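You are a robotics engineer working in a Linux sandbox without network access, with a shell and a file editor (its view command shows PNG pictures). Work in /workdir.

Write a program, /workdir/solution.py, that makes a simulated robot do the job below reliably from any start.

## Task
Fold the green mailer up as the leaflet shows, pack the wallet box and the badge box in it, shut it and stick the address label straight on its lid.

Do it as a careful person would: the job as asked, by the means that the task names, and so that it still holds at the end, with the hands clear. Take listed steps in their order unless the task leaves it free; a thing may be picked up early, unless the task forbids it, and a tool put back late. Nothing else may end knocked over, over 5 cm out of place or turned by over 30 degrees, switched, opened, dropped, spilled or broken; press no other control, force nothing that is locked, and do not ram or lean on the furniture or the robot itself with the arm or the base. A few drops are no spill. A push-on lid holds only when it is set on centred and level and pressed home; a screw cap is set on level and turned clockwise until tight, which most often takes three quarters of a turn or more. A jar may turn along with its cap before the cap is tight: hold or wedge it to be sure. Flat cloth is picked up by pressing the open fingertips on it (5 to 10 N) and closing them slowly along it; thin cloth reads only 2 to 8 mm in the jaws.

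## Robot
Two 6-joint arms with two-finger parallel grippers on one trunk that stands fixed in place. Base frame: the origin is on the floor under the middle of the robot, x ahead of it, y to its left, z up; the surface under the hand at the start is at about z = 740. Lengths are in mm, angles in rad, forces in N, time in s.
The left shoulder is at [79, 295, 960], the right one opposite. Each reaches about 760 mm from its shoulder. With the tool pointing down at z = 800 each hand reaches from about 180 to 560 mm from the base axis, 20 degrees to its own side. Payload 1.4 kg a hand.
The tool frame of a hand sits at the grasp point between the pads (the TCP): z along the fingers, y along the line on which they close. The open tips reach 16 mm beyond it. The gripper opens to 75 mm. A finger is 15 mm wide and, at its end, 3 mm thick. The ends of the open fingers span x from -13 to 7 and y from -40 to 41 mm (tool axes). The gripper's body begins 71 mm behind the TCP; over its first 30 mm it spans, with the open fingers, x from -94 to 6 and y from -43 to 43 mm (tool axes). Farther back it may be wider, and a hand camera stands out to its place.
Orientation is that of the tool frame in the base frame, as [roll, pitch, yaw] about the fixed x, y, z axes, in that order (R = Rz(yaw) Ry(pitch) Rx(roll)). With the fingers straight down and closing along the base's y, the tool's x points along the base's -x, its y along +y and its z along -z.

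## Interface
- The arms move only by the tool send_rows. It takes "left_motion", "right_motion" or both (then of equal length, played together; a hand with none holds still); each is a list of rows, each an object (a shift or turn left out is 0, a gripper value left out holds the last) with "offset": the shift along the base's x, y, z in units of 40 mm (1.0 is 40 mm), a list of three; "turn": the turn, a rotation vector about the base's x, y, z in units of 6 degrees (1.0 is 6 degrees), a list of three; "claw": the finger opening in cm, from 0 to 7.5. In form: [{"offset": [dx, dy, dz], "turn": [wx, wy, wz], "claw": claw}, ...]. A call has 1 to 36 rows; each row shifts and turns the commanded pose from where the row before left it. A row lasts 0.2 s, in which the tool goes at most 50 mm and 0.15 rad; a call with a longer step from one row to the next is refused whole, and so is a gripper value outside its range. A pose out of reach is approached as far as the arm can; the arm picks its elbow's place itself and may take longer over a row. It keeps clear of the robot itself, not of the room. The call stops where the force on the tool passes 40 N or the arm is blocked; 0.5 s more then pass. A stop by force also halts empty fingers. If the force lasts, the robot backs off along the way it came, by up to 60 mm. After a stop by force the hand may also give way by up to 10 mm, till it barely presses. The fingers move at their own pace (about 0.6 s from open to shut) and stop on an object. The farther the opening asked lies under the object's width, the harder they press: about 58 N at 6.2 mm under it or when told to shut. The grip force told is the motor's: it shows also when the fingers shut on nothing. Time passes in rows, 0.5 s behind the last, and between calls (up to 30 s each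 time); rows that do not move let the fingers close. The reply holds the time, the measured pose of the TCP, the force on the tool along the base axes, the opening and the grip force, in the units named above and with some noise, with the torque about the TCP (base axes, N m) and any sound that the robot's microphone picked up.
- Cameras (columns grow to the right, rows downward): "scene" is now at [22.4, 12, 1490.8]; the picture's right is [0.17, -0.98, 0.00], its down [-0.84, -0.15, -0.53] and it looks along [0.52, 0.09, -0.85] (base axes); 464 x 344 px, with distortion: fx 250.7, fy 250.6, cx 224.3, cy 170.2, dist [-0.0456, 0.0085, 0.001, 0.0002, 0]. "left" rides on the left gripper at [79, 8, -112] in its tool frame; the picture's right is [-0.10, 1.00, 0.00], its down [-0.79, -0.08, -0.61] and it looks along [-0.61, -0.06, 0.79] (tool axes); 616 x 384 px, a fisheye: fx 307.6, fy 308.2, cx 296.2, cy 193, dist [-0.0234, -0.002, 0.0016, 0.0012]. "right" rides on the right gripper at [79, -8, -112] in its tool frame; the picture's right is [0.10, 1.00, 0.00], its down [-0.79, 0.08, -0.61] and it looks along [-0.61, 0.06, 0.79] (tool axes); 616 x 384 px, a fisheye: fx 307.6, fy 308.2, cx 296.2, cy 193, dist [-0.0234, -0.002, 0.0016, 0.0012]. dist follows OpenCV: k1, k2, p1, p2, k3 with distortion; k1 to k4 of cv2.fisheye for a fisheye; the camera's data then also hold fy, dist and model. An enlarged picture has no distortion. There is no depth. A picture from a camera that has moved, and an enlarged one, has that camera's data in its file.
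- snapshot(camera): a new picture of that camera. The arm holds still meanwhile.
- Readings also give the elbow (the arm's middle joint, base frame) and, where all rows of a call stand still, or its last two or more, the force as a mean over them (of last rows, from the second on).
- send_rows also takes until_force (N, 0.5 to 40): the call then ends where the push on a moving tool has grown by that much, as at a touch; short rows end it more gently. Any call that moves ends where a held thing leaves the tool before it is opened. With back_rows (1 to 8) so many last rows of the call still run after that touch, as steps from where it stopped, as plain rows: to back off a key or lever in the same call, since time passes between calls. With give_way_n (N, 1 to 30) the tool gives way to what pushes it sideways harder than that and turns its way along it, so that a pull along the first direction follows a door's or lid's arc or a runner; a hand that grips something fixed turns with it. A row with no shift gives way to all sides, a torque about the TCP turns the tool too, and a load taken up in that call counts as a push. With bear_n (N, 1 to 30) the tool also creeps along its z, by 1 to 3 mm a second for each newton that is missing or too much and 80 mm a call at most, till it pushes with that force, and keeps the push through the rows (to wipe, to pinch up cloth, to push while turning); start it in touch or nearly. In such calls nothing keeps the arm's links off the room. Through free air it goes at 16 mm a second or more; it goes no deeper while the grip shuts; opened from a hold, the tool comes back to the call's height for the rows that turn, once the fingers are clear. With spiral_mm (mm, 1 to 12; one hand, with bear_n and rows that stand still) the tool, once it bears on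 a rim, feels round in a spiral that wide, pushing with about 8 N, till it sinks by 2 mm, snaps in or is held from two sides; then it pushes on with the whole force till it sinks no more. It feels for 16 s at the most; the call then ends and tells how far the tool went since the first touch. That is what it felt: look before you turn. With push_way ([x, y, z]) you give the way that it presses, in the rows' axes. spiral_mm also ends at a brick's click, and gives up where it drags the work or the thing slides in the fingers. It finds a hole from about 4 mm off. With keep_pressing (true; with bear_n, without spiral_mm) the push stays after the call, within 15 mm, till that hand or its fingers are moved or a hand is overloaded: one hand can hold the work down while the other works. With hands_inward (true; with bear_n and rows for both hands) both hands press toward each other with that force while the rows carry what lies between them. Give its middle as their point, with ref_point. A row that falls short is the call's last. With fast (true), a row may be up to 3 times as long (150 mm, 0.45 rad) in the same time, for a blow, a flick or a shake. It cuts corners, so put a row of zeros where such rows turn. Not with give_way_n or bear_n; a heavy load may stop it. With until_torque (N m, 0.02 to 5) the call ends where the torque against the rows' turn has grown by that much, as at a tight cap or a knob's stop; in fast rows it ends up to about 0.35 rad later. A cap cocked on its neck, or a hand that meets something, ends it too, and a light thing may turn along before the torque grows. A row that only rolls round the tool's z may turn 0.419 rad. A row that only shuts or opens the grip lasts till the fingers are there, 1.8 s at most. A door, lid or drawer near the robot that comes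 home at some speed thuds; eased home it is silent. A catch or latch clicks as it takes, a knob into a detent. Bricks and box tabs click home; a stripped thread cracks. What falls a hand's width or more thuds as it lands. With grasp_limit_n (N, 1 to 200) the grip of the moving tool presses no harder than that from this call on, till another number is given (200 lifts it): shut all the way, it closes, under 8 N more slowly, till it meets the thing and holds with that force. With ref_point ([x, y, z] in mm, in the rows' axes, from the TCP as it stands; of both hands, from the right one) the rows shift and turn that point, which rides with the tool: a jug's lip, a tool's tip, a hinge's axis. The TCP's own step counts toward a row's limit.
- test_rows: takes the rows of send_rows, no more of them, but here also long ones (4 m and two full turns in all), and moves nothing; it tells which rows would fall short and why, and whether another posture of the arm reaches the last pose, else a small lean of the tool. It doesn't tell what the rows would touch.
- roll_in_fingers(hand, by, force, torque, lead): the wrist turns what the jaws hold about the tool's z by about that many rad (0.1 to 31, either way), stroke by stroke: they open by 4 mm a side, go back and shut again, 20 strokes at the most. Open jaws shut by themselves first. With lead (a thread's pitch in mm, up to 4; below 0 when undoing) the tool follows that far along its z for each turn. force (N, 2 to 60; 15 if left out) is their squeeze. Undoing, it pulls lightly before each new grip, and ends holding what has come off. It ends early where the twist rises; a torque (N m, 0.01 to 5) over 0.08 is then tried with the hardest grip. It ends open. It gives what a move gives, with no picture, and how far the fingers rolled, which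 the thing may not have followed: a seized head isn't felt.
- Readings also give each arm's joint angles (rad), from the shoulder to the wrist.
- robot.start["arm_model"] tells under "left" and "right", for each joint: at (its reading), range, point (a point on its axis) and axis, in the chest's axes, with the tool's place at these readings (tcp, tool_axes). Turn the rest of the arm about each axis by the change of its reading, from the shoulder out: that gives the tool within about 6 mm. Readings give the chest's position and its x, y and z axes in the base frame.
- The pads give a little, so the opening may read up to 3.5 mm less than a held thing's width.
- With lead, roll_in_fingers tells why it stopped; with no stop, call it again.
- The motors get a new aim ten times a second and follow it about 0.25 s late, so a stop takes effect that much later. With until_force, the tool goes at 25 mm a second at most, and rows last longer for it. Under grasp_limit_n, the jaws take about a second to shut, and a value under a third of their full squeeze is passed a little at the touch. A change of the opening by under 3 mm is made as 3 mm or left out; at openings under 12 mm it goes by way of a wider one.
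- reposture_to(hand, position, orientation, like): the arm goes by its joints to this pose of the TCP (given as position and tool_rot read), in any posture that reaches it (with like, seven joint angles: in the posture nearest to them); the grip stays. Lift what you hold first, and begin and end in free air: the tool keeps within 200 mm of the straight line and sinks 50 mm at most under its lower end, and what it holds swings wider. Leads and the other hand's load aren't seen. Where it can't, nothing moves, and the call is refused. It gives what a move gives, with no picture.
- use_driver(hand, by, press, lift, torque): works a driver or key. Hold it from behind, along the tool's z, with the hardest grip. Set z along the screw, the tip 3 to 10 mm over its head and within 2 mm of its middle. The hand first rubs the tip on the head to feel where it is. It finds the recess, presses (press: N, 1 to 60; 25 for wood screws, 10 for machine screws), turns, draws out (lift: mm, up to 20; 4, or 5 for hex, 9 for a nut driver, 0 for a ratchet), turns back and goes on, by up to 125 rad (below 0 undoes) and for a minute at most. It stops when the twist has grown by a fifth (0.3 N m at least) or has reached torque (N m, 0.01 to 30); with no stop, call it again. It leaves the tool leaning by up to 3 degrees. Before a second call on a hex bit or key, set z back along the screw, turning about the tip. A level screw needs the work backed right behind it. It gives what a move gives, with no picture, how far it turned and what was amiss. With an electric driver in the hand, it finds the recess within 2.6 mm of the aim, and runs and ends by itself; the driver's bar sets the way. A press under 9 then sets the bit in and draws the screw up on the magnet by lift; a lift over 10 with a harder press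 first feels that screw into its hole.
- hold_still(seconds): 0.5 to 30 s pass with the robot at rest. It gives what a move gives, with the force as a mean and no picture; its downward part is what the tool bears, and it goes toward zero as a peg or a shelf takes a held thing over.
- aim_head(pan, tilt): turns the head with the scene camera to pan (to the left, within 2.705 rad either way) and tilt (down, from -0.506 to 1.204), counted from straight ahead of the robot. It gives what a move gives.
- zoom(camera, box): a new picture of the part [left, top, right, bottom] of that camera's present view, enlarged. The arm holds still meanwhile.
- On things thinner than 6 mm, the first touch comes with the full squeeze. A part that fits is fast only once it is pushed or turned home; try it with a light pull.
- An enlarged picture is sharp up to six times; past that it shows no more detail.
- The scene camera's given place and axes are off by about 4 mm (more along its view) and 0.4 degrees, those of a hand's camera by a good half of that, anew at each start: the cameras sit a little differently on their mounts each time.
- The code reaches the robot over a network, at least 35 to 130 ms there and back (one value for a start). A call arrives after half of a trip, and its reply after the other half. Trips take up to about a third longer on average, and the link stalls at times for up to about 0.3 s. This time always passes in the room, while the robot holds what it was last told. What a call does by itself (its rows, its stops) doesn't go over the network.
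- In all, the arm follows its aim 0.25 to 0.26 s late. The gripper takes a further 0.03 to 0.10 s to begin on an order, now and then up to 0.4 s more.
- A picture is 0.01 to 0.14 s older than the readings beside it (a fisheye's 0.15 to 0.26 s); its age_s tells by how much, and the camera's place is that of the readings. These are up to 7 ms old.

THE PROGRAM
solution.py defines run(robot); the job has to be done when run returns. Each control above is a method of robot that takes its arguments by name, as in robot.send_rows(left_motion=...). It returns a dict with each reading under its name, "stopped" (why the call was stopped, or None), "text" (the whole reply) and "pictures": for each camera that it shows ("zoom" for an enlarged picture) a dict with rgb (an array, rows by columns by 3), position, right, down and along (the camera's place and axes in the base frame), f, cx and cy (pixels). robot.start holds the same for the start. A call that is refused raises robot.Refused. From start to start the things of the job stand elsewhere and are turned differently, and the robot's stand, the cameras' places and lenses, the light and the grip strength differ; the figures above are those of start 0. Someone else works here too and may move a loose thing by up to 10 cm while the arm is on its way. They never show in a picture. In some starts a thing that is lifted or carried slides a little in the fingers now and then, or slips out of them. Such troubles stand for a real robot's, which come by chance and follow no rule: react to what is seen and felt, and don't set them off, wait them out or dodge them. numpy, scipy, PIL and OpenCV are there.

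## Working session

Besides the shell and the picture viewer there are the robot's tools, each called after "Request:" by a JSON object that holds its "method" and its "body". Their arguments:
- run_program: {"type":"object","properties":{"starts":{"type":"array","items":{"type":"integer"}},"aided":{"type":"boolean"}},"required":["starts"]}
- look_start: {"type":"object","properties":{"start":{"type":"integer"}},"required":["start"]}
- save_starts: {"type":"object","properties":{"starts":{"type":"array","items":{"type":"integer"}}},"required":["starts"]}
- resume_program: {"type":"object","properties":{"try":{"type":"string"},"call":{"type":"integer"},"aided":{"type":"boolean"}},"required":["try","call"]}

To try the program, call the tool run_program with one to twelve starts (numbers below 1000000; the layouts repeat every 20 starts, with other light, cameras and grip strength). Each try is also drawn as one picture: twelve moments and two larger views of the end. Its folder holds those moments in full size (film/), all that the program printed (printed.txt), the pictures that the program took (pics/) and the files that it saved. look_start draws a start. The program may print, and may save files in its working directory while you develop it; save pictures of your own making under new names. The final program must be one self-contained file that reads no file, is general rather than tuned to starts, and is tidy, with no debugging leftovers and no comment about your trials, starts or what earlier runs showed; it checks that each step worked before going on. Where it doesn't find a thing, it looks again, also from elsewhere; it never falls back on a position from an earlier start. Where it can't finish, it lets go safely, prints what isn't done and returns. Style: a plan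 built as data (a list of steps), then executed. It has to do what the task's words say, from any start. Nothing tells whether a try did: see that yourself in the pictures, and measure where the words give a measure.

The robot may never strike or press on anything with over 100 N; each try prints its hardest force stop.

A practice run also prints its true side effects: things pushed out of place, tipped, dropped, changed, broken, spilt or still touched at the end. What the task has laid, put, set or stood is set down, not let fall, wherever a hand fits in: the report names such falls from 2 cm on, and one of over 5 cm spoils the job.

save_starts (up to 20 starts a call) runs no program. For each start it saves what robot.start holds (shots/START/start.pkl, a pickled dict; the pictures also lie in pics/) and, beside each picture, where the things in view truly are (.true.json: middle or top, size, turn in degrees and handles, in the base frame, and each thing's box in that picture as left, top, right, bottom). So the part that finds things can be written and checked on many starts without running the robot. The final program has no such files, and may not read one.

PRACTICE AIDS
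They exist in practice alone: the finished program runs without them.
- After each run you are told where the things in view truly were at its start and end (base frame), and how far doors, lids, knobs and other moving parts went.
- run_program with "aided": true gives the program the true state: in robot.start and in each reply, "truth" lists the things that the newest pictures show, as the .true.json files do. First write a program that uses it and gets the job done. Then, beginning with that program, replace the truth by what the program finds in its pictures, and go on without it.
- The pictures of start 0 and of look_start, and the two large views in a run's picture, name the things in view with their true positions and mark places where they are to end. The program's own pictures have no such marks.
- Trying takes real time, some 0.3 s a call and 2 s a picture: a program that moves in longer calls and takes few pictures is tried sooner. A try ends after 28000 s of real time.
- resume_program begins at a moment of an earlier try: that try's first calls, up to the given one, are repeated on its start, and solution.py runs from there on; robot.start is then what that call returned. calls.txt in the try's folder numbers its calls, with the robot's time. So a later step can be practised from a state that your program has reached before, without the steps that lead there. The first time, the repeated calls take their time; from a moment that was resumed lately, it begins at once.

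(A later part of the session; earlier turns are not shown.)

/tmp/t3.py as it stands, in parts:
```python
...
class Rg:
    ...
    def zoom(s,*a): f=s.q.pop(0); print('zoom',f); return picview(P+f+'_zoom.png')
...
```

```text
truly, at the start (base frame, mm): green mailer middle [420.0, 78.0, 741.0], turned -69.0 degrees; wallet box middle [583.0, 266.0, 751.0], turned -171.0 degrees; green mailer inside top [424.0, 80.0, 743.0], turned -69.0 degrees; badge box middle [429.0, 450.0, 748.0], turned -175.0 degrees; address label middle [433.0, -249.0, 815.0], turned -88.0 degrees; green mailer left inner wall middle [356.0, 244.0, 741.0], turned to -0.0 degrees (shut 90.0, open 0.0); green mailer left wall top middle [367.0, 214.0, 741.0], turned to -0.0 degrees (shut 90.0, open 0.0); green mailer left outer wall middle [379.0, 184.0, 741.0], turned to 0.0 degrees (shut 90.0, open 0.0); green mailer left front ear middle [309.0, 145.0, 741.0], turned to -0.0 degrees (shut 90.0, open 0.0); green mailer right front ear middle [382.0, -46.0, 741.0], turned to -0.0 degrees (shut 90.0, open 0.0); green mailer front wall middle [345.0, 49.0, 741.0], turned to 0.0 degrees (shut 90.0, open 0.0); green mailer left back ear middle [457.0, 202.0, 741.0], turned to 0.0 degrees (shut 90.0, open 0.0); green mailer right outer wall middle [460.0, -27.0, 741.0], turned to -0.0 degrees (shut 90.0, open 0.0); green mailer right wall top middle [472.0, -58.0, 741.0], turned to -0.0 degrees (shut 90.0, open 0.0); green mailer right inner wall middle [484.0, -88.0, 741.0], turned to -0.0 degrees (shut 90.0, open 0.0); green mailer left lid wing middle [536.0, 223.0, 741.0], turned to -0.0 degrees (shut 90.0, open 0.0)
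truly, at the end (base frame, mm): address label middle [408.0, -20.0, 800.0], turned -94.0 degrees; label feeder middle [473.0, -247.0, 777.0], turned -88.0 degrees; hanger bar middle [475.0, -696.0, 746.0], turned 180.0 degrees; green mailer left wall top middle [416.0, 80.0, 800.0], turned to 93.4 degrees (shut 90.0, open 0.0); green mailer right wall top middle [405.0, -80.0, 800.0], turned to 94.1 degrees (shut 90.0, open 0.0); green mailer left outer wall middle [416.0, 83.0, 771.0], turned to 89.5 degrees (shut 90.0, open 0.0)
truly, parts that move: green mailer left inner wall turns from 90 (shut) to 0 (open) degrees: -0 at the start, -0.9 to 104 on the way, 85.9 at the end; green mailer left wall top turns from 90 (shut) to 0 (open) degrees: -0 at the start, -0.5 to 98 on the way, 93.4 at the end; green mailer left outer wall turns from 90 (shut) to 0 (open) degrees: 0 at the start, -3.9 to 92.9 on the way, 89.5 at the end; green mailer left front ear turns from 90 (shut) to 0 (open) degrees: -0 at the start, -13.9 to 129 on the way, 89.4 at the end; green mailer right front ear turns from 90 (shut) to 0 (open) degrees: -0 at the start, -30 to 148 on the way, 89.4 at the end; green mailer front wall turns from 90 (shut) to 0 (open) degrees: 0 at the start, 0 to 139.7 on the way, 89.2 at the end; green mailer left back ear turns from 90 (shut) to 0 (open) degrees: 0 at the start, -2.9 to 124 on the way, 89.5 at the end; green mailer right outer wall turns from 90 (shut) to 0 (open) degrees: -0 at the start, -0.1 to 90.4 on the way, 89.6 at the end
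Trying to pack the wallet box: a move was stopped in row 12 (left hand): the held thing left the tool; the commanded pose is now the measured one.
The mailer is packed, shut and labelled.

start 1002: the program ran to its end; ended at 2362 s after 664 calls; force stops 0; side effects: none; picture: runs/125_start1002/film.png
truly, at the start (base frame, mm): green mailer middle [255.0, -146.0, 741.0], turned -81.0 degrees; wallet box middle [357.0, 123.0, 749.0], turned 59.0 degrees; green mailer inside top [259.0, -146.0, 743.0], turned -81.0 degrees; badge box middle [495.0, 209.0, 748.0], turned -73.0 degrees; address label middle [243.0, -499.0, 815.0], turned -51.0 degrees; green mailer left wall top middle [231.0, -2.0, 741.0], turned to -0.0 degrees (shut 90.0, open 0.0); green mailer left inner wall middle [226.0, 29.0, 741.0], turned to -0.0 degrees (shut 90.0, open 0.0); green mailer left back ear middle [317.0, -32.0, 741.0], turned to 0.0 degrees (shut 90.0, open 0.0); green mailer left outer wall middle [236.0, -35.0, 741.0], turned to -0.0 degrees (shut 90.0, open 0.0); green mailer left lid wing middle [398.0, -28.0, 741.0], turned to 0.0 degrees (shut 90.0, open 0.0); green mailer right outer wall middle [273.0, -258.0, 741.0], turned to -0.0 degrees (shut 90.0, open 0.0); green mailer right wall top middle [278.0, -290.0, 741.0], turned to -0.0 degrees (shut 90.0, open 0.0); green mailer left front ear middle [160.0, -58.0, 741.0], turned to -0.0 degrees (shut 90.0, open 0.0); green mailer right inner wall middle [284.0, -322.0, 741.0], turned to -0.0 degrees (shut 90.0, open 0.0); green mailer right back ear middle [350.0, -234.0, 741.0], turned to 0.0 degrees (shut 90.0, open 0.0); green mailer back wall middle [335.0, -133.0, 741.0], turned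 to -0.0 degrees (shut 90.0, open 0.0)
truly, at the end (base frame, mm): address label middle [423.0, -12.0, 800.0], turned -88.0 degrees; label feeder middle [274.0, -473.0, 777.0], turned -51.0 degrees; green mailer left wall top middle [423.0, 88.0, 800.0], turned to 94.1 degrees (shut 90.0, open 0.0); green mailer left outer wall middle [423.0, 91.0, 771.0], turned to 89.6 degrees (shut 90.0, open 0.0); green mailer left inner wall middle [423.0, 84.0, 771.0], turned to 85.1 degrees (shut 90.0, open 0.0)
truly, parts that move: green mailer left wall top turns from 90 (shut) to 0 (open) degrees: -0 at the start, -0.6 to 97.7 on the way, 94.1 at the end; green mailer left inner wall turns from 90 (shut) to 0 (open) degrees: -0 at the start, -0 to 99.1 on the way, 85.1 at the end; green mailer left back ear turns from 90 (shut) to 0 (open) degrees: 0 at the start, -5.4 to 133.9 on the way, 89.5 at the end; green mailer left outer wall turns from 90 (shut) to 0 (open) degrees: -0 at the start, -3.4 to 90.4 on the way, 89.6 at the end; green mailer left lid wing turns from 90 (shut) to 0 (open) degrees: 0 at the start, -24.1 to 158.9 on the way, 95 at the end; green mailer right outer wall turns from 90 (shut) to 0 (open) degrees: -0 at the start, -3.4 to 90.4 on the way, 89.5 at the end; green mailer right wall top turns from 90 (shut) to 0 (open) degrees: -0 at the start, -0.7 to 98.3 on the way, 94 at the end; green mailer left front ear turns from 90 (shut) to 0 (open) degrees: -0 at the start, -8.5 to 132.1 on the way, 89.4 at the end
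The mailer is packed, shut and labelled.

start 1003: the program ran to its end; ended at 2592 s after 722 calls; force stops 0; side effects: none; picture: runs/125_start1003/film.png
truly, at the start (base frame, mm): green mailer middle [290.0, 157.0, 741.0], turned -114.0 degrees; wallet box middle [346.0, 336.0, 752.0], turned -107.0 degrees; green mailer inside top [294.0, 156.0, 743.0], turned -114.0 degrees; badge box middle [511.0, 352.0, 748.0], turned -122.0 degrees; address label middle [512.0, -269.0, 815.0], turned -122.0 degrees; green mailer left inner wall middle [361.0, 320.0, 741.0], turned to -0.0 degrees (shut 90.0, open 0.0); green mailer right wall top middle [231.0, 24.0, 741.0], turned to 0.0 degrees (shut 90.0, open 0.0); green mailer right back ear middle [322.0, 31.0, 741.0], turned to 0.0 degrees (shut 90.0, open 0.0); green mailer right outer wall middle [245.0, 54.0, 741.0], turned to 0.0 degrees (shut 90.0, open 0.0); green mailer left wall top middle [349.0, 291.0, 741.0], turned to -0.0 degrees (shut 90.0, open 0.0); green mailer right inner wall middle [219.0, -6.0, 741.0], turned to 0.0 degrees (shut 90.0, open 0.0); green mailer left outer wall middle [335.0, 261.0, 741.0], turned to -0.0 degrees (shut 90.0, open 0.0); green mailer left front ear middle [258.0, 283.0, 742.0], turned to -0.0 degrees (shut 90.0, open 0.0); green mailer right lid wing middle [400.0, 7.0, 741.0], turned to 0.0 degrees (shut 90.0, open 0.0); green mailer right front ear middle [176.0, 95.0, 742.0], turned to -0.0 degrees (shut 90.0, open 0.0); green mailer left back ear middle [404.0, 219.0, 741.0], turned to 0.0 degrees (shut 90.0, open 0.0)
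truly, at the end (base frame, mm): address label middle [418.0, -9.0, 800.0], turned -89.0 degrees; hanger bar middle [375.0, -696.0, 746.0], turned 180.0 degrees; label feeder middle [546.0, -291.0, 777.0], turned -122.0 degrees; green mailer left wall top middle [421.0, 92.0, 800.0], turned to 92.7 degrees (shut 90.0, open 0.0); green mailer left outer wall middle [421.0, 95.0, 771.0], turned to 89.5 degrees (shut 90.0, open 0.0); green mailer left inner wall middle [421.0, 88.0, 772.0], turned to 86.6 degrees (shut 90.0, open 0.0); green mailer left lid wing middle [422.0, 82.0, 777.0], turned to 94.2 degrees (shut 90.0, open 0.0)
truly, parts that move: green mailer left inner wall turns from 90 (shut) to 0 (open) degrees: -0 at the start, -1 to 99.9 on the way, 86.6 at the end; green mailer right wall top turns from 90 (shut) to 0 (open) degrees: 0 at the start, -0.3 to 98.9 on the way, 94.2 at the end; green mailer right back ear turns from 90 (shut) to 0 (open) degrees: 0 at the start, -0.7 to 148.1 on the way, 89.5 at the end; green mailer right outer wall turns from 90 (shut) to 0 (open) degrees: 0 at the start, -0.2 to 90.4 on the way, 89.6 at the end; green mailer left wall top turns from 90 (shut) to 0 (open) degrees: -0 at the start, -0.4 to 98.6 on the way, 92.7 at the end; green mailer right inner wall turns from 90 (shut) to 0 (open) degrees: 0 at the start, -0.3 to 99.4 on the way, 85.1 at the end; green mailer left outer wall turns from 90 (shut) to 0 (open) degrees: -0 at the start, -0.1 to 93.1 on the way, 89.5 at the end; green mailer left front ear turns from 90 (shut) to 0 (open) degrees: -0 at the start, -17.2 to 132 on the way, 89.4 at the end
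Trying to pack the wallet box: the wallet box isn't where it was.
Trying to bend the lid down: a wing stands on its side wall.
The mailer is packed, shut and labelled.

start 1004: the program ran to its end; ended at 2434 s after 682 calls; force stops 0; side effects: none; picture: runs/125_start1004/film.png
truly, at the start (base frame, mm): green mailer middle [284.0, 62.0, 742.0], turned -70.0 degrees; wallet box middle [232.0, 290.0, 751.0], turned -177.0 degrees; green mailer inside top [287.0, 64.0, 743.0], turned -70.0 degrees; badge box middle [345.0, 283.0, 748.0], turned -5.0 degrees; address label middle [368.0, -330.0, 815.0], turned -119.0 degrees; green mailer left back ear middle [323.0, 186.0, 741.0], turned to 0.0 degrees (shut 90.0, open 0.0); green mailer left inner wall middle [223.0, 229.0, 742.0], turned to -0.0 degrees (shut 90.0, open 0.0); green mailer left wall top middle [234.0, 199.0, 742.0], turned to -0.0 degrees (shut 90.0, open 0.0); green mailer left outer wall middle [245.0, 169.0, 742.0], turned to 0.0 degrees (shut 90.0, open 0.0); green mailer left lid wing middle [402.0, 205.0, 741.0], turned to 0.0 degrees (shut 90.0, open 0.0); green mailer right front ear middle [244.0, -61.0, 742.0], turned to -0.0 degrees (shut 90.0, open 0.0); green mailer right outer wall middle [322.0, -44.0, 742.0], turned to -0.0 degrees (shut 90.0, open 0.0); green mailer right wall top middle [334.0, -75.0, 742.0], turned to -0.0 degrees (shut 90.0, open 0.0); green mailer right inner wall middle [345.0, -105.0, 742.0], turned to -0.0 degrees (shut 90.0, open 0.0); green mailer back wall middle [360.0, 90.0, 741.0], turned to 0.0 degrees (shut 90.0, open 0.0); green mailer left front ear middle [174.0, 131.0, 742.0], turned to -0.0 degrees (shut 90.0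, open 0.0)
truly, at the end (base frame, mm): address label middle [418.0, -18.0, 800.0], turned -90.0 degrees; label feeder middle [403.0, -350.0, 777.0], turned -119.0 degrees; hanger bar middle [375.0, -745.0, 746.0], turned -180.0 degrees; green mailer left wall top middle [416.0, 79.0, 800.0], turned to 94.1 degrees (shut 90.0, open 0.0); green mailer right wall top middle [421.0, -82.0, 800.0], turned to 94.1 degrees (shut 90.0, open 0.0); green mailer left outer wall middle [416.0, 82.0, 771.0], turned to 89.6 degrees (shut 90.0, open 0.0)
truly, parts that move: green mailer left back ear turns from 90 (shut) to 0 (open) degrees: 0 at the start, 0 to 134.1 on the way, 89.5 at the end; green mailer left inner wall turns from 90 (shut) to 0 (open) degrees: -0 at the start, -0.8 to 100.2 on the way, 85.2 at the end; green mailer left wall top turns from 90 (shut) to 0 (open) degrees: -0 at the start, -0.5 to 95 on the way, 94.1 at the end; green mailer left outer wall turns from 90 (shut) to 0 (open) degrees: 0 at the start, -0.2 to 90.4 on the way, 89.6 at the end; green mailer left lid wing turns from 90 (shut) to 0 (open) degrees: 0 at the start, -25.9 to 157.7 on the way, 94.3 at the end; green mailer right front ear turns from 90 (shut) to 0 (open) degrees: -0 at the start, -9.5 to 149.1 on the way, 89.4 at the end; green mailer right outer wall turns from 90 (shut) to 0 (open) degrees: -0 at the start, -2.3 to 90.4 on the way, 89.6 at the end; green mailer right wall top turns from 90 (shut) to 0 (open) degrees: -0 at the start, -0.7 to 99.3 on the way, 94.1 at the end
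The mailer is packed, shut and labelled.

start 1005: the program ran to its end; ended at 2003 s after 557 calls; force stops 0; side effects: none; picture: runs/125_start1005/film.png
truly, at the start (base frame, mm): green mailer middle [334.0, 62.0, 741.0], turned -57.0 degrees; wallet box middle [323.0, 293.0, 749.0], turned 141.0 degrees; green mailer inside top [338.0, 65.0, 743.0], turned -57.0 degrees; badge box middle [627.0, 307.0, 748.0], turned -71.0 degrees; address label middle [329.0, -351.0, 815.0], turned -79.0 degrees; green mailer left back ear middle [346.0, 192.0, 741.0], turned to 0.0 degrees (shut 90.0, open 0.0); green mailer left outer wall middle [274.0, 158.0, 741.0], turned to -0.0 degrees (shut 90.0, open 0.0); green mailer left lid wing middle [419.0, 228.0, 741.0], turned to 0.0 degrees (shut 90.0, open 0.0); green mailer left wall top middle [256.0, 185.0, 741.0], turned to -0.0 degrees (shut 90.0, open 0.0); green mailer left inner wall middle [239.0, 212.0, 741.0], turned to -0.0 degrees (shut 90.0, open 0.0); green mailer back wall middle [403.0, 106.0, 741.0], turned to -0.0 degrees (shut 90.0, open 0.0); green mailer lid middle [470.0, 149.0, 741.0], turned to -0.0 degrees (shut 90.0, open 0.0); green mailer left front ear middle [212.0, 106.0, 741.0], turned to -0.0 degrees (shut 90.0, open 0.0); green mailer right front ear middle [322.0, -67.0, 741.0], turned to -0.0 degrees (shut 90.0, open 0.0); green mailer front wall middle [266.0, 19.0, 741.0], turned to 0.0 degrees (shut 90.0, open 0.0); green mailer tuck flap middle [533.0, 189.0, 741.0], turned to -0.0 degrees (shut 90.0, open 0.0)
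truly, at the end (base frame, mm): address label middle [418.0, -13.0, 800.0], turned -86.0 degrees; label feeder middle [368.0, -343.0, 777.0], turned -80.0 degrees; hanger bar middle [425.0, -745.0, 746.0], turned -180.0 degrees; green mailer left wall top middle [406.0, 90.0, 800.0], turned to 94.1 degrees (shut 90.0, open 0.0); green mailer left outer wall middle [406.0, 93.0, 771.0], turned to 89.6 degrees (shut 90.0, open 0.0); green mailer left inner wall middle [407.0, 86.0, 771.0], turned to 85.2 degrees (shut 90.0, open 0.0); green mailer left lid wing middle [408.0, 80.0, 777.0], turned to 94.3 degrees (shut 90.0, open 0.0)
truly, parts that move: green mailer left back ear turns from 90 (shut) to 0 (open) degrees: 0 at the start, -6.9 to 127.6 on the way, 89.5 at the end; green mailer left outer wall turns from 90 (shut) to 0 (open) degrees: -0 at the start, -0.1 to 90.4 on the way, 89.6 at the end; green mailer left lid wing turns from 90 (shut) to 0 (open) degrees: 0 at the start, -30.1 to 158.2 on the way, 94.3 at the end; green mailer left wall top turns from 90 (shut) to 0 (open) degrees: -0 at the start, -0.1 to 98.1 on the way, 94.1 at the end; green mailer left inner wall turns from 90 (shut) to 0 (open) degrees: -0 at the start, -0.2 to 108.8 on the way, 85.2 at the end; green mailer back wall turns from 90 (shut) to 0 (open) degrees: -0 at the start, -0 to 92.7 on the way, 91.2 at the end; green mailer lid turns from 90 (shut) to 0 (open) degrees: -0 at the start, -2.3 to 91.5 on the way, 91.4 at the end; green mailer left front ear turns from 90 (shut) to 0 (open) degrees: -0 at the start, -29.8 to 129.2 on the way, 89.4 at the end
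The mailer is packed, shut and labelled.

start 1007: the program ran to its end; ended at 2280 s after 643 calls; force stops 1, the hardest at 40 N; side effects: none; picture: runs/125_start1007/film.png
truly, at the start (base frame, mm): green mailer middle [311.0, 195.0, 741.0], turned -82.0 degrees; wallet box middle [584.0, 301.0, 751.0], turned -42.0 degrees; green mailer inside top [315.0, 196.0, 743.0], turned -82.0 degrees; badge box middle [470.0, 484.0, 748.0], turned 48.0 degrees; address label middle [529.0, -138.0, 815.0], turned -94.0 degrees; green mailer right inner wall middle [337.0, 19.0, 742.0], turned to -0.0 degrees (shut 90.0, open 0.0); green mailer right wall top middle [332.0, 51.0, 742.0], turned to -0.0 degrees (shut 90.0, open 0.0); green mailer right front ear middle [247.0, 82.0, 741.0], turned to -0.0 degrees (shut 90.0, open 0.0); green mailer right outer wall middle [327.0, 83.0, 742.0], turned to -0.0 degrees (shut 90.0, open 0.0); green mailer left inner wall middle [285.0, 371.0, 742.0], turned to -0.0 degrees (shut 90.0, open 0.0); green mailer left wall top middle [290.0, 340.0, 741.0], turned to -0.0 degrees (shut 90.0, open 0.0); green mailer right back ear middle [404.0, 105.0, 742.0], turned to -0.0 degrees (shut 90.0, open 0.0); green mailer left outer wall middle [295.0, 307.0, 741.0], turned to 0.0 degrees (shut 90.0, open 0.0); green mailer front wall middle [231.0, 184.0, 741.0], turned to 0.0 degrees (shut 90.0, open 0.0); green mailer left front ear middle [217.0, 285.0, 741.0], turned to 0.0 degrees (shut 90.0, open 0.0); green mailer left back ear middle [375.0, 308.0, 741.0], turned to 0.0 degrees (shut 90.0, open 0.0)
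truly, at the end (base frame, mm): address label middle [395.0, -14.0, 800.0], turned -93.0 degrees; hanger bar middle [425.0, -646.0, 746.0], turned 180.0 degrees; green mailer left wall top middle [396.0, 86.0, 800.0], turned to 93.4 degrees (shut 90.0, open 0.0); green mailer right wall top middle [390.0, -74.0, 800.0], turned to 94.6 degrees (shut 90.0, open 0.0); green mailer left outer wall middle [396.0, 89.0, 771.0], turned to 89.5 degrees (shut 90.0, open 0.0); green mailer right outer wall middle [390.0, -78.0, 771.0], turned to 89.6 degrees (shut 90.0, open 0.0); green mailer left inner wall middle [396.0, 82.0, 771.0], turned to 85.9 degrees (shut 90.0, open 0.0)
truly, parts that move: green mailer right inner wall turns from 90 (shut) to 0 (open) degrees: -0 at the start, -0.9 to 98.3 on the way, 84.7 at the end; green mailer right wall top turns from 90 (shut) to 0 (open) degrees: -0 at the start, -0.3 to 99.3 on the way, 94.6 at the end; green mailer right front ear turns from 90 (shut) to 0 (open) degrees: -0 at the start, -29.1 to 144.2 on the way, 89.4 at the end; green mailer right outer wall turns from 90 (shut) to 0 (open) degrees: -0 at the start, -0.2 to 90.4 on the way, 89.6 at the end; green mailer left inner wall turns from 90 (shut) to 0 (open) degrees: -0 at the start, -0.1 to 106.5 on the way, 85.9 at the end; green mailer left wall top turns from 90 (shut) to 0 (open) degrees: -0 at the start, -0.6 to 98.1 on the way, 93.4 at the end; green mailer right back ear turns from 90 (shut) to 0 (open) degrees: -0 at the start, -0.4 to 145.1 on the way, 89.5 at the end; green mailer left outer wall turns from 90 (shut) to 0 (open) degrees: 0 at the start, -0.1 to 91.1 on the way, 89.5 at the end
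Trying to crease the right inner wall: a move was stopped in row 10 (right hand): the force on the tool passed its limit at 40 N (the readings are from after the stop); the commanded pose is now the measured one.
The mailer is packed, shut and labelled.

start 1010: the program ran to its end; ended at 1986 s after 545 calls; force stops 1, the hardest at 40 N; side effects: none; picture: runs/125_start1010/film.png
truly, at the start (base frame, mm): green mailer middle [395.0, 98.0, 741.0], turned -80.0 degrees; wallet box middle [462.0, 361.0, 749.0], turned -114.0 degrees; green mailer inside top [399.0, 99.0, 743.0], turned -80.0 degrees; badge box middle [577.0, 192.0, 751.0], turned 124.0 degrees; address label middle [536.0, -343.0, 815.0], turned -79.0 degrees; green mailer right front ear middle [334.0, -16.0, 742.0], turned to -0.0 degrees (shut 90.0, open 0.0); green mailer front wall middle [315.0, 84.0, 742.0], turned to -0.0 degrees (shut 90.0, open 0.0); green mailer right outer wall middle [414.0, -13.0, 742.0], turned to -0.0 degrees (shut 90.0, open 0.0); green mailer right wall top middle [420.0, -45.0, 742.0], turned to -0.0 degrees (shut 90.0, open 0.0); green mailer right inner wall middle [425.0, -77.0, 742.0], turned to -0.0 degrees (shut 90.0, open 0.0); green mailer right back ear middle [491.0, 11.0, 741.0], turned to 0.0 degrees (shut 90.0, open 0.0); green mailer left front ear middle [299.0, 186.0, 741.0], turned to -0.0 degrees (shut 90.0, open 0.0); green mailer back wall middle [475.0, 112.0, 741.0], turned to -0.0 degrees (shut 90.0, open 0.0); green mailer left outer wall middle [375.0, 210.0, 741.0], turned to 0.0 degrees (shut 90.0, open 0.0); green mailer left inner wall middle [364.0, 274.0, 741.0], turned to -0.0 degrees (shut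 90.0, open 0.0); green mailer left wall top middle [370.0, 242.0, 741.0], turned to -0.0 degrees (shut 90.0, open 0.0)
truly, at the end (base frame, mm): address label middle [395.0, -24.0, 800.0], turned -90.0 degrees; label feeder middle [575.0, -335.0, 777.0], turned -79.0 degrees; green mailer right wall top middle [396.0, -86.0, 800.0], turned to 94.1 degrees (shut 90.0, open 0.0); green mailer left wall top middle [390.0, 75.0, 800.0], turned to 93.8 degrees (shut 90.0, open 0.0); hanger bar middle [475.0, -746.0, 746.0], turned 180.0 degrees; green mailer right outer wall middle [396.0, -89.0, 771.0], turned to 89.6 degrees (shut 90.0, open 0.0); green mailer left outer wall middle [390.0, 78.0, 771.0], turned to 89.5 degrees (shut 90.0, open 0.0); green mailer right inner wall middle [396.0, -82.0, 771.0], turned to 85.2 degrees (shut 90.0, open 0.0); green mailer right lid wing middle [397.0, -76.0, 777.0], turned to 93.9 degrees (shut 90.0, open 0.0); green mailer left inner wall middle [390.0, 71.0, 771.0], turned to 85.4 degrees (shut 90.0, open 0.0)
truly, parts that move: green mailer right front ear turns from 90 (shut) to 0 (open) degrees: -0 at the start, -16.8 to 141.2 on the way, 89.4 at the end; green mailer front wall turns from 90 (shut) to 0 (open) degrees: -0 at the start, -0 to 133.9 on the way, 89.2 at the end; green mailer right outer wall turns from 90 (shut) to 0 (open) degrees: -0 at the start, -2.8 to 90.4 on the way, 89.6 at the end; green mailer right wall top turns from 90 (shut) to 0 (open) degrees: -0 at the start, -0.5 to 98.5 on the way, 94.1 at the end; green mailer right inner wall turns from 90 (shut) to 0 (open) degrees: -0 at the start, -0 to 99 on the way, 85.2 at the end; green mailer right back ear turns from 90 (shut) to 0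 (open) degrees: 0 at the start, -5 to 147 on the way, 89.5 at the end; green mailer left front ear turns from 90 (shut) to 0 (open) degrees: -0 at the start, -26.5 to 128.7 on the way, 89.4 at the end; green mailer back wall turns from 90 (shut) to 0 (open) degrees: -0 at the start, -0 to 92.7 on the way, 91.2 at the end
Trying to fold the right back ear in: a move was stopped in row 13 (right hand): the force on the tool passed its limit at 40 N (the readings are from after the stop); the commanded pose is now the measured one.
The mailer is packed, shut and labelled.

start 1011: the program ran to its end; ended at 2099 s after 577 calls; force stops 0; side effects: none; picture: runs/125_start1011/film.png
truly, at the start (base frame, mm): green mailer middle [314.0, 54.0, 741.0], turned -83.0 degrees; wallet box middle [419.0, 272.0, 749.0], turned 104.0 degrees; green mailer inside top [318.0, 55.0, 743.0], turned -83.0 degrees; badge box middle [516.0, 305.0, 748.0], turned -37.0 degrees; address label middle [551.0, -385.0, 815.0], turned -122.0 degrees; green mailer left back ear middle [381.0, 166.0, 741.0], turned to 0.0 degrees (shut 90.0, open 0.0); green mailer left inner wall middle [292.0, 231.0, 741.0], turned to -0.0 degrees (shut 90.0, open 0.0); green mailer left wall top middle [296.0, 199.0, 741.0], turned to -0.0 degrees (shut 90.0, open 0.0); green mailer left outer wall middle [300.0, 166.0, 741.0], turned to -0.0 degrees (shut 90.0, open 0.0); green mailer left lid wing middle [462.0, 167.0, 741.0], turned to 0.0 degrees (shut 90.0, open 0.0); green mailer right front ear middle [248.0, -57.0, 741.0], turned to -0.0 degrees (shut 90.0, open 0.0); green mailer right outer wall middle [328.0, -58.0, 741.0], turned to -0.0 degrees (shut 90.0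, open 0.0); green mailer right wall top middle [332.0, -91.0, 741.0], turned to -0.0 degrees (shut 90.0, open 0.0); green mailer front wall middle [234.0, 44.0, 741.0], turned to 0.0 degrees (shut 90.0, open 0.0); green mailer back wall middle [395.0, 64.0, 741.0], turned to -0.0 degrees (shut 90.0, open 0.0); green mailer left front ear middle [223.0, 146.0, 741.0], turned to -0.0 degrees (shut 90.0, open 0.0)
truly, at the end (base frame, mm): address label middle [407.0, -19.0, 800.0], turned -91.0 degrees; label feeder middle [585.0, -406.0, 777.0], turned -122.0 degrees; green mailer left wall top middle [411.0, 82.0, 800.0], turned to 94.0 degrees (shut 90.0, open 0.0); green mailer right wall top middle [407.0, -78.0, 800.0], turned to 94.7 degrees (shut 90.0, open 0.0); green mailer right front ear middle [377.0, -77.0, 770.0], turned to 89.4 degrees (shut 90.0, open 0.0); green mailer left outer wall middle [411.0, 86.0, 771.0], turned to 89.5 degrees (shut 90.0, open 0.0)
truly, parts that move: green mailer left back ear turns from 90 (shut) to 0 (open) degrees: 0 at the start, -0.3 to 132.2 on the way, 89.5 at the end; green mailer left inner wall turns from 90 (shut) to 0 (open) degrees: -0 at the start, -0 to 103.5 on the way, 85.3 at the end; green mailer left wall top turns from 90 (shut) to 0 (open) degrees: -0 at the start, -0.6 to 95.9 on the way, 94 at the end; green mailer left outer wall turns from 90 (shut) to 0 (open) degrees: -0 at the start, -1.8 to 90.4 on the way, 89.5 at the end; green mailer left lid wing turns from 90 (shut) to 0 (open) degrees: 0 at the start, -15.8 to 156.8 on the way, 93.6 at the end; green mailer right front ear turns from 90 (shut) to 0 (open) degrees: -0 at the start, -30.4 to 139.7 on the way, 89.4 at the end; green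 mailer right outer wall turns from 90 (shut) to 0 (open) degrees: -0 at the start, -0.6 to 90.4 on the way, 89.6 at the end; green mailer right wall top turns from 90 (shut) to 0 (open) degrees: -0 at the start, -0.5 to 98.5 on the way, 94.7 at the end
The mailer is packed, shut and labelled.

start 1012: the program ran to its end; ended at 2021 s after 553 calls; force stops 0; side effects: none; picture: runs/125_start1012/film.png
truly, at the start (base frame, mm): green mailer middle [448.0, 3.0, 741.0], turned -117.0 degrees; wallet box middle [444.0, 290.0, 749.0], turned -51.0 degrees; green mailer inside top [451.0, 1.0, 743.0], turned -117.0 degrees; badge box middle [615.0, 301.0, 748.0], turned -106.0 degrees; address label middle [628.0, -310.0, 815.0], turned -73.0 degrees; green mailer right inner wall middle [368.0, -156.0, 741.0], turned to -0.0 degrees (shut 90.0, open 0.0); green mailer right wall top middle [383.0, -128.0, 741.0], turned to -0.0 degrees (shut 90.0, open 0.0); green mailer right front ear middle [331.0, -53.0, 741.0], turned to -0.0 degrees (shut 90.0, open 0.0); green mailer right outer wall middle [397.0, -98.0, 741.0], turned to -0.0 degrees (shut 90.0, open 0.0); green mailer right back ear middle [473.0, -124.0, 741.0], turned to 0.0 degrees (shut 90.0, open 0.0); green mailer front wall middle [376.0, 39.0, 741.0], turned to 0.0 degrees (shut 90.0, open 0.0); green mailer back wall middle [521.0, -33.0, 741.0], turned to -0.0 degrees (shut 90.0, open 0.0); green mailer right lid wing middle [550.0, -153.0, 741.0], turned to 0.0 degrees (shut 90.0, open 0.0); green mailer left front ear middle [422.0, 130.0, 741.0], turned to -0.0 degrees (shut 90.0, open 0.0); green mailer lid middle [591.0, -69.0, 741.0], turned to -0.0 degrees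 (shut 90.0, open 0.0); green mailer left outer wall middle [498.0, 104.0, 741.0], turned to -0.0 degrees (shut 90.0, open 0.0)
truly, at the end (base frame, mm): address label middle [403.0, -9.0, 800.0], turned -88.0 degrees; green mailer left wall top middle [407.0, 91.0, 800.0], turned to 93.5 degrees (shut 90.0, open 0.0); green mailer left outer wall middle [408.0, 94.0, 771.0], turned to 89.5 degrees (shut 90.0, open 0.0); green mailer left inner wall middle [407.0, 87.0, 771.0], turned to 85.7 degrees (shut 90.0, open 0.0); green mailer right wall top middle [403.0, -70.0, 800.0], turned to 94.7 degrees (shut 90.0, open 0.0); green mailer left lid wing middle [408.0, 81.0, 777.0], turned to 95.1 degrees (shut 90.0, open 0.0)
truly, parts that move: green mailer right inner wall turns from 90 (shut) to 0 (open) degrees: -0 at the start, -0 to 99.2 on the way, 84.6 at the end; green mailer right wall top turns from 90 (shut) to 0 (open) degrees: -0 at the start, -0.4 to 98.5 on the way, 94.7 at the end; green mailer right front ear turns from 90 (shut) to 0 (open) degrees: -0 at the start, -13.7 to 138.6 on the way, 89.4 at the end; green mailer right outer wall turns from 90 (shut) to 0 (open) degrees: -0 at the start, -2.8 to 90.4 on the way, 89.6 at the end; green mailer right back ear turns from 90 (shut) to 0 (open) degrees: 0 at the start, -5.7 to 144.4 on the way, 89.5 at the end; green mailer front wall turns from 90 (shut) to 0 (open) degrees: 0 at the start, 0 to 135.2 on the way, 89.2 at the end; green mailer back wall turns from 90 (shut) to 0 (open) degrees: -0 at the start, -0 to 92.7 on the way, 91.2 at the end; green mailer right lid wing turns from 90 (shut) to 0 (open) degrees: 0 at the start, -1.5 to 155.9 on the way, 93.2 at the end
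The mailer is packed, shut and labelled.
```

```bash
cd /workdir; python3 - <<'E'
import cv2,glob,numpy as np
S=[1019,1009,1001,1000,1002,1003,1004,1005,1007,1010,1011,1012]
t=[];u=[]
for s in S:
    z=sorted(glob.glob(f'runs/125_start{s}/pics/*zoom.png'))
    im=cv2.imread(z[-1]); im=cv2.rotate(im,cv2.ROTATE_180)
    im=cv2.resize(im[130:520,110:510],(380,370)) if im.shape[0]>500 else cv2.resize(im,(380,370))
    cv2.putText(im,str(s),(5,20),0,.7,(255,0,255),2); t.append(im)
    im=cv2.resize(cv2.imread(z[-2]),(380,285)); cv2.putText(im,str(s),(5,20),0,.7,(255,0,255),2); u.append(im)
cv2.imwrite('/tmp/m1.png',np.vstack([np.hstack(t[i:i+4]) for i in (0,4,8)]))
cv2.imwrite('/tmp/m2.png',np.vstack([np.hstack(u[i:i+4]) for i in (0,4,8)]))
E
cat runs/125_start1001/printed.txt | cut -c1-200; sed -n '/^def look_for_label/,/^$/p' dev/d_look.py; cat dev/g_label.py
```

```text
Trying to close the left side: a move was stopped in row 20 (left hand): the force on the tool passed its limit at 40 N (the readings are from after the stop); the commanded pose is now the measured o
The mailer is packed, shut and labelled.
def look_for_label(hands):
    """See whether the label lies on the lid, or else where it does lie."""
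    if hands.pinch is None:
        place = close_look(hands, hands.rig.scene, block("label", hands.mailer.place @ ON_LID, LABEL), "white", 25)
        if place is None:
            find_label(hands)
        seen = inv(hands.mailer.place) @ (hands.label if place is None else place)
        hands.stuck = seen if np.linalg.norm(gap(seen, ON_LID)[:3]) < 40 else None



# ---------------------------------------------------------------- the label

LOW = 11.0


def hovering(pitch):
    """The height of the jaws at which the hanging label just clears the lid."""
    return 82 * np.sin(np.radians(pitch)) + 10


class Pinch:
    """The jaws on the label's free end, in its frame, with the fingers turned from its length by a slant."""

    def __init__(self, slant, face):
        self.slant, self.along = slant, turn(UP, slant) @ (0, 1, 0)
        self.point = np.array([14 * np.sin(np.radians(slant)), -28.5, 0])
        self.grip = hand(self.point, self.along, face * np.cross(self.along, UP))

    def tool(self, pitch, height=0.0, back=0.0, width=0.0):
        """The pose with the fingers pitched down and the lower fingertip at a height over the pinch."""
        tipped = about(self.point, np.cross(UP, self.along), pitch)
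        return pose(height * UP - back * self.along + width / 2 * tipped[:3, 2]) @ tipped @ self.grip

    def outline(self, slope, height):
        """The label's edge as it slopes down from the jaws at a height, and lies flat where it has come down."""
        points, slope = np.array(list(product((-30, 30), np.linspace(-42.5, 42.5, 5), [0]))), np.radians(slope)
        aloft = np.minimum((points - self.point) @ self.along, height / np.sin(slope))
        return points + np.outer(aloft * (np.cos(slope) - 1), self.along) + np.outer(height - aloft * np.sin(slope), UP)

    def twist(self, pitch):
        """Held at a slant, the label rests on one long edge. How far (rad) it turns clockwise as it is pressed flat."""
        return np.radians(pitch) ** 2 * np.sin(np.radians(2 * self.slant)) / 4 * (abs(self.slant) > 20)

    def picking(self, pitch):
        under = 14 * np.tan(np.radians(pitch)) + 6
        width = max((under + 10) / np.cos(np.radians(pitch)), 26)
        steps = [(-under, 40, width), (-under, 0, width), (-2, 0, width), (0, 0, 0),
                 (15, -4, 0), (35, -9, 0), (70, -19, 0)]
        return np.array([self.tool(pitch, *step) for step in steps]), [step[2] for step in steps]

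    def laying(self, pitch):
        steps = [(hovering(pitch) + 25, 0), (hovering(pitch), 0), (LOW, 0), (6, 0), (9, 0), (9, 24), (35, 28)]
        return np.array([self.tool(pitch, *step) for step in steps])


def best_pitch(hands, frame, paths, widths, touched):
    """The merit and the ease of the best of some paths of the right hand, which get steeper, and its index."""
    scores = hands.rate("right", frame @ np.array(paths), widths, touched=touched)
    merits = np.minimum(scores, 0.8) - 0.06 * np.arange(len(paths))
    return merits.max(), scores[merits.argmax()], merits.argmax()


def plan_label(hands):
    """The best pinch for both taking the label and laying it, with the ease and the hand's pitch for each.

    The hand should come to the lid from the right: from the left, its arm would hide the label."""
    options, picks, lays = [], (20, 30, 40, 50), (20, 28, 36)
    pinches = [Pinch(slant, face) for slant in range(-75, 76, 15) for face in (1, -1)]
    for pinch in [hands.pinch] if hands.pinch else pinches:
        paths, widths = zip(*map(pinch.picking, picks))
        picking = best_pitch(hands, hands.label, paths, np.max(widths, 0), ("feeder", "label"))
        if picking[1] > -0.3:
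            laying = best_pitch(hands, hands.mailer.place @ ON_LID, list(map(pinch.laying, lays)), 0,
                                ("lid", "flap", "front wall"))
            sight = max(wrap(yaw_of(hands.mailer.place) + 90 + pinch.slant) + 45, 8) / 75
            merit = min(picking[0], laying[0], sight) + 0.3 * (picking[0] + laying[0]) - abs(pinch.slant) / 400
            options.append((merit, min(picking[1], laying[1], sight), pinch, picks[picking[2]], lays[laying[2]]))
    return max(options, key=lambda option: option[0], default=(0, -1, None, 0, 0))[1:]


def take_label(hands, pinch, pitch):
    """Pinch the label's free end and peel it off the feeder. If the arm hides it there, look again without the arm."""
    rig, label, (path, widths) = hands.rig, hands.label, pinch.picking(pitch)
    behind, under, touch, shut, *peel = label @ path
    hands.travel("right", behind, widths[0])
    place = close_look(hands, rig.scene, block("label", label, LABEL), "white")
    if place is None or np.linalg.norm(gap(place, label)) > 8:
        hands.draw_back("right")
        find_label(hands)
        if np.linalg.norm(gap(hands.label, label)) > 5:
            raise Trouble("the label isn't where it was")
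        hands.travel("right", behind, widths[0])
    rig.settle("right", 2, 2)
    marks = [under, touch, Mark(shut, 0, rows=8, gradual=True), Mark(shut, rows=3)]
    rig.move({"right": marks}, step=6, grasp_limit_n=25)
    hands.pinch = pinch
    hands.things.pop("label", None)
    rig.move({"right": peel}, step=5)


def aim_label(hands, pinch, pitch):
    """Lower the label till it nearly lies on the lid, and put it straight. Gives the frame for the hand's poses."""
    rig, aim, edge = hands.rig, hands.mailer.place @ ON_LID, rim(block("label", pose(), LABEL).corners()[:4, :2])[0]
    view = watch(hands, carry(aim, edge), aim @ pinch.tool(pitch, LOW))
    for count, (height, slope, twist) in enumerate([(hovering(pitch), pitch + 5, -0.6)] + [(LOW, 0.8 * pitch, 1)] * 4):
        rig.move({"right": [aim @ pinch.tool(pitch, height)]}, step=6)
        rig.settle("right")
        close = rig.zoom(view, block("mailer", hands.mailer.place, (170, 110, WALL + 20)).corners())
        misfit, mailer = Fit(close, hands.mailer, (), PANELS).best([(0, 0, 0)])
        shift = np.linalg.norm(gap(mailer.place, hands.mailer.place))
        if misfit > 0.12 or shift > 20:
            raise Trouble("the mailer isn't where it was")
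        meant = mailer.place @ ON_LID @ pose((0, 3, 0), spin(UP, twist * pinch.twist(pitch)))
        votes = Tints(without_arms(hands, close)).votes("white")
        seen, share = match(close, votes, pinch.outline(slope, height), meant)
        if share < -0.15:
            hands.pinch = None
            raise Trouble("the label isn't between the fingers")
        hands.mailer, off = mailer, gap(seen, meant) * (1, 1, 0, 0, 0, 1) * (share > 0.2)
        sticks = count > 1 and shift > 4
        if sticks or (count and np.linalg.norm(off[:3]) < 4 and abs(off[5]) < 0.025):
            break
        aim = nudged(seen, off) @ inv(seen) @ aim
    return aim


def lay_label(hands):
    """Lay the label on the lid, and let it go once the other hand holds it down."""
    rig, place = hands.rig, hands.mailer.place
    score, pinch, pick, lay = plan_label(hands)
    hands.need(score, "take the label to the lid")
    above, *_ = path = place @ ON_LID @ pinch.laying(lay)
    filled = filling(hands.arms["right"], path[-4:]) + (0, 0, 0, 6)
    hold, room = hands.find_hold("left", [ON_LID[:2, 3] + (0, 17)], [], filled, 30)
    hands.need(room, "hold the label down")
    if hands.pinch is None:
        take_label(hands, pinch, pick)
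    hands.travel("right", above)
    down, opened, away, off = aim_label(hands, pinch, lay) @ pinch.laying(lay)[-4:]
    holding_down = hands.mailer.place @ inv(place) @ hold.tool
    hands.travel("left", raised(holding_down, 35), hold.claw)
    rig.move({"right": [down], "left": [raised(holding_down, 18)]}, step=4)
    hands.pinch = None
    try:
        hands.bear("left", holding_down, 8)
    finally:
        rig.move({"right": [Mark(down, 8, rows=3), opened, away, off]}, step=4, slips=1)
    hands.let_go("left")


def smooth_label(hands):
    """Dab the label down all over, from its middle outward, while the other hand keeps the mailer still."""
    spots = sorted(product(range(-24, 25, 12), np.linspace(-37, 37, 7), [0]), key=np.linalg.norm)
    places, rots = carry(hands.mailer.place @ hands.stuck, spots), ROTATIONS[ROTATIONS[:, 2, 2] < -0.8]
    paths, holds, options = hand_on(rots[:, None], places), side_holds(hands.mailer, "left", 72), []
    for hold, room in zip(holds, hands.rate("left", np.stack([raised(holds, 25), holds], 1), 50, touched=PANELS)):
        scores = np.minimum(hands.rate("right", paths[:, -4:], 0, other=filling(hands.arms["left"], hold, 50)), room)
        merits = np.minimum(scores, 1) - rots[:, 2, 2] - 0.02 * len(options)
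        options.append((merits.max(), scores[merits.argmax()], hold, paths[merits.argmax()]))
    _, score, hold, tools = max(options, key=lambda option: option[0])
    hands.need(score, "smooth the label")
    hands.press("left", Mark(hold, 50), 10)
    hands.travel("right", raised(tools[0], 20))
    dabs = [(raised(tool, 8), Mark(tool, force=-1.5 * UP, rows=4), Mark(tool, force=-7 * UP, rows=2),
             Mark(tool, force=-7 * UP), Mark(raised(tool, 8), rows=2)) for tool in tools]
    hands.rig.move({"right": [mark for dab in dabs for mark in dab]}, step=20)
```

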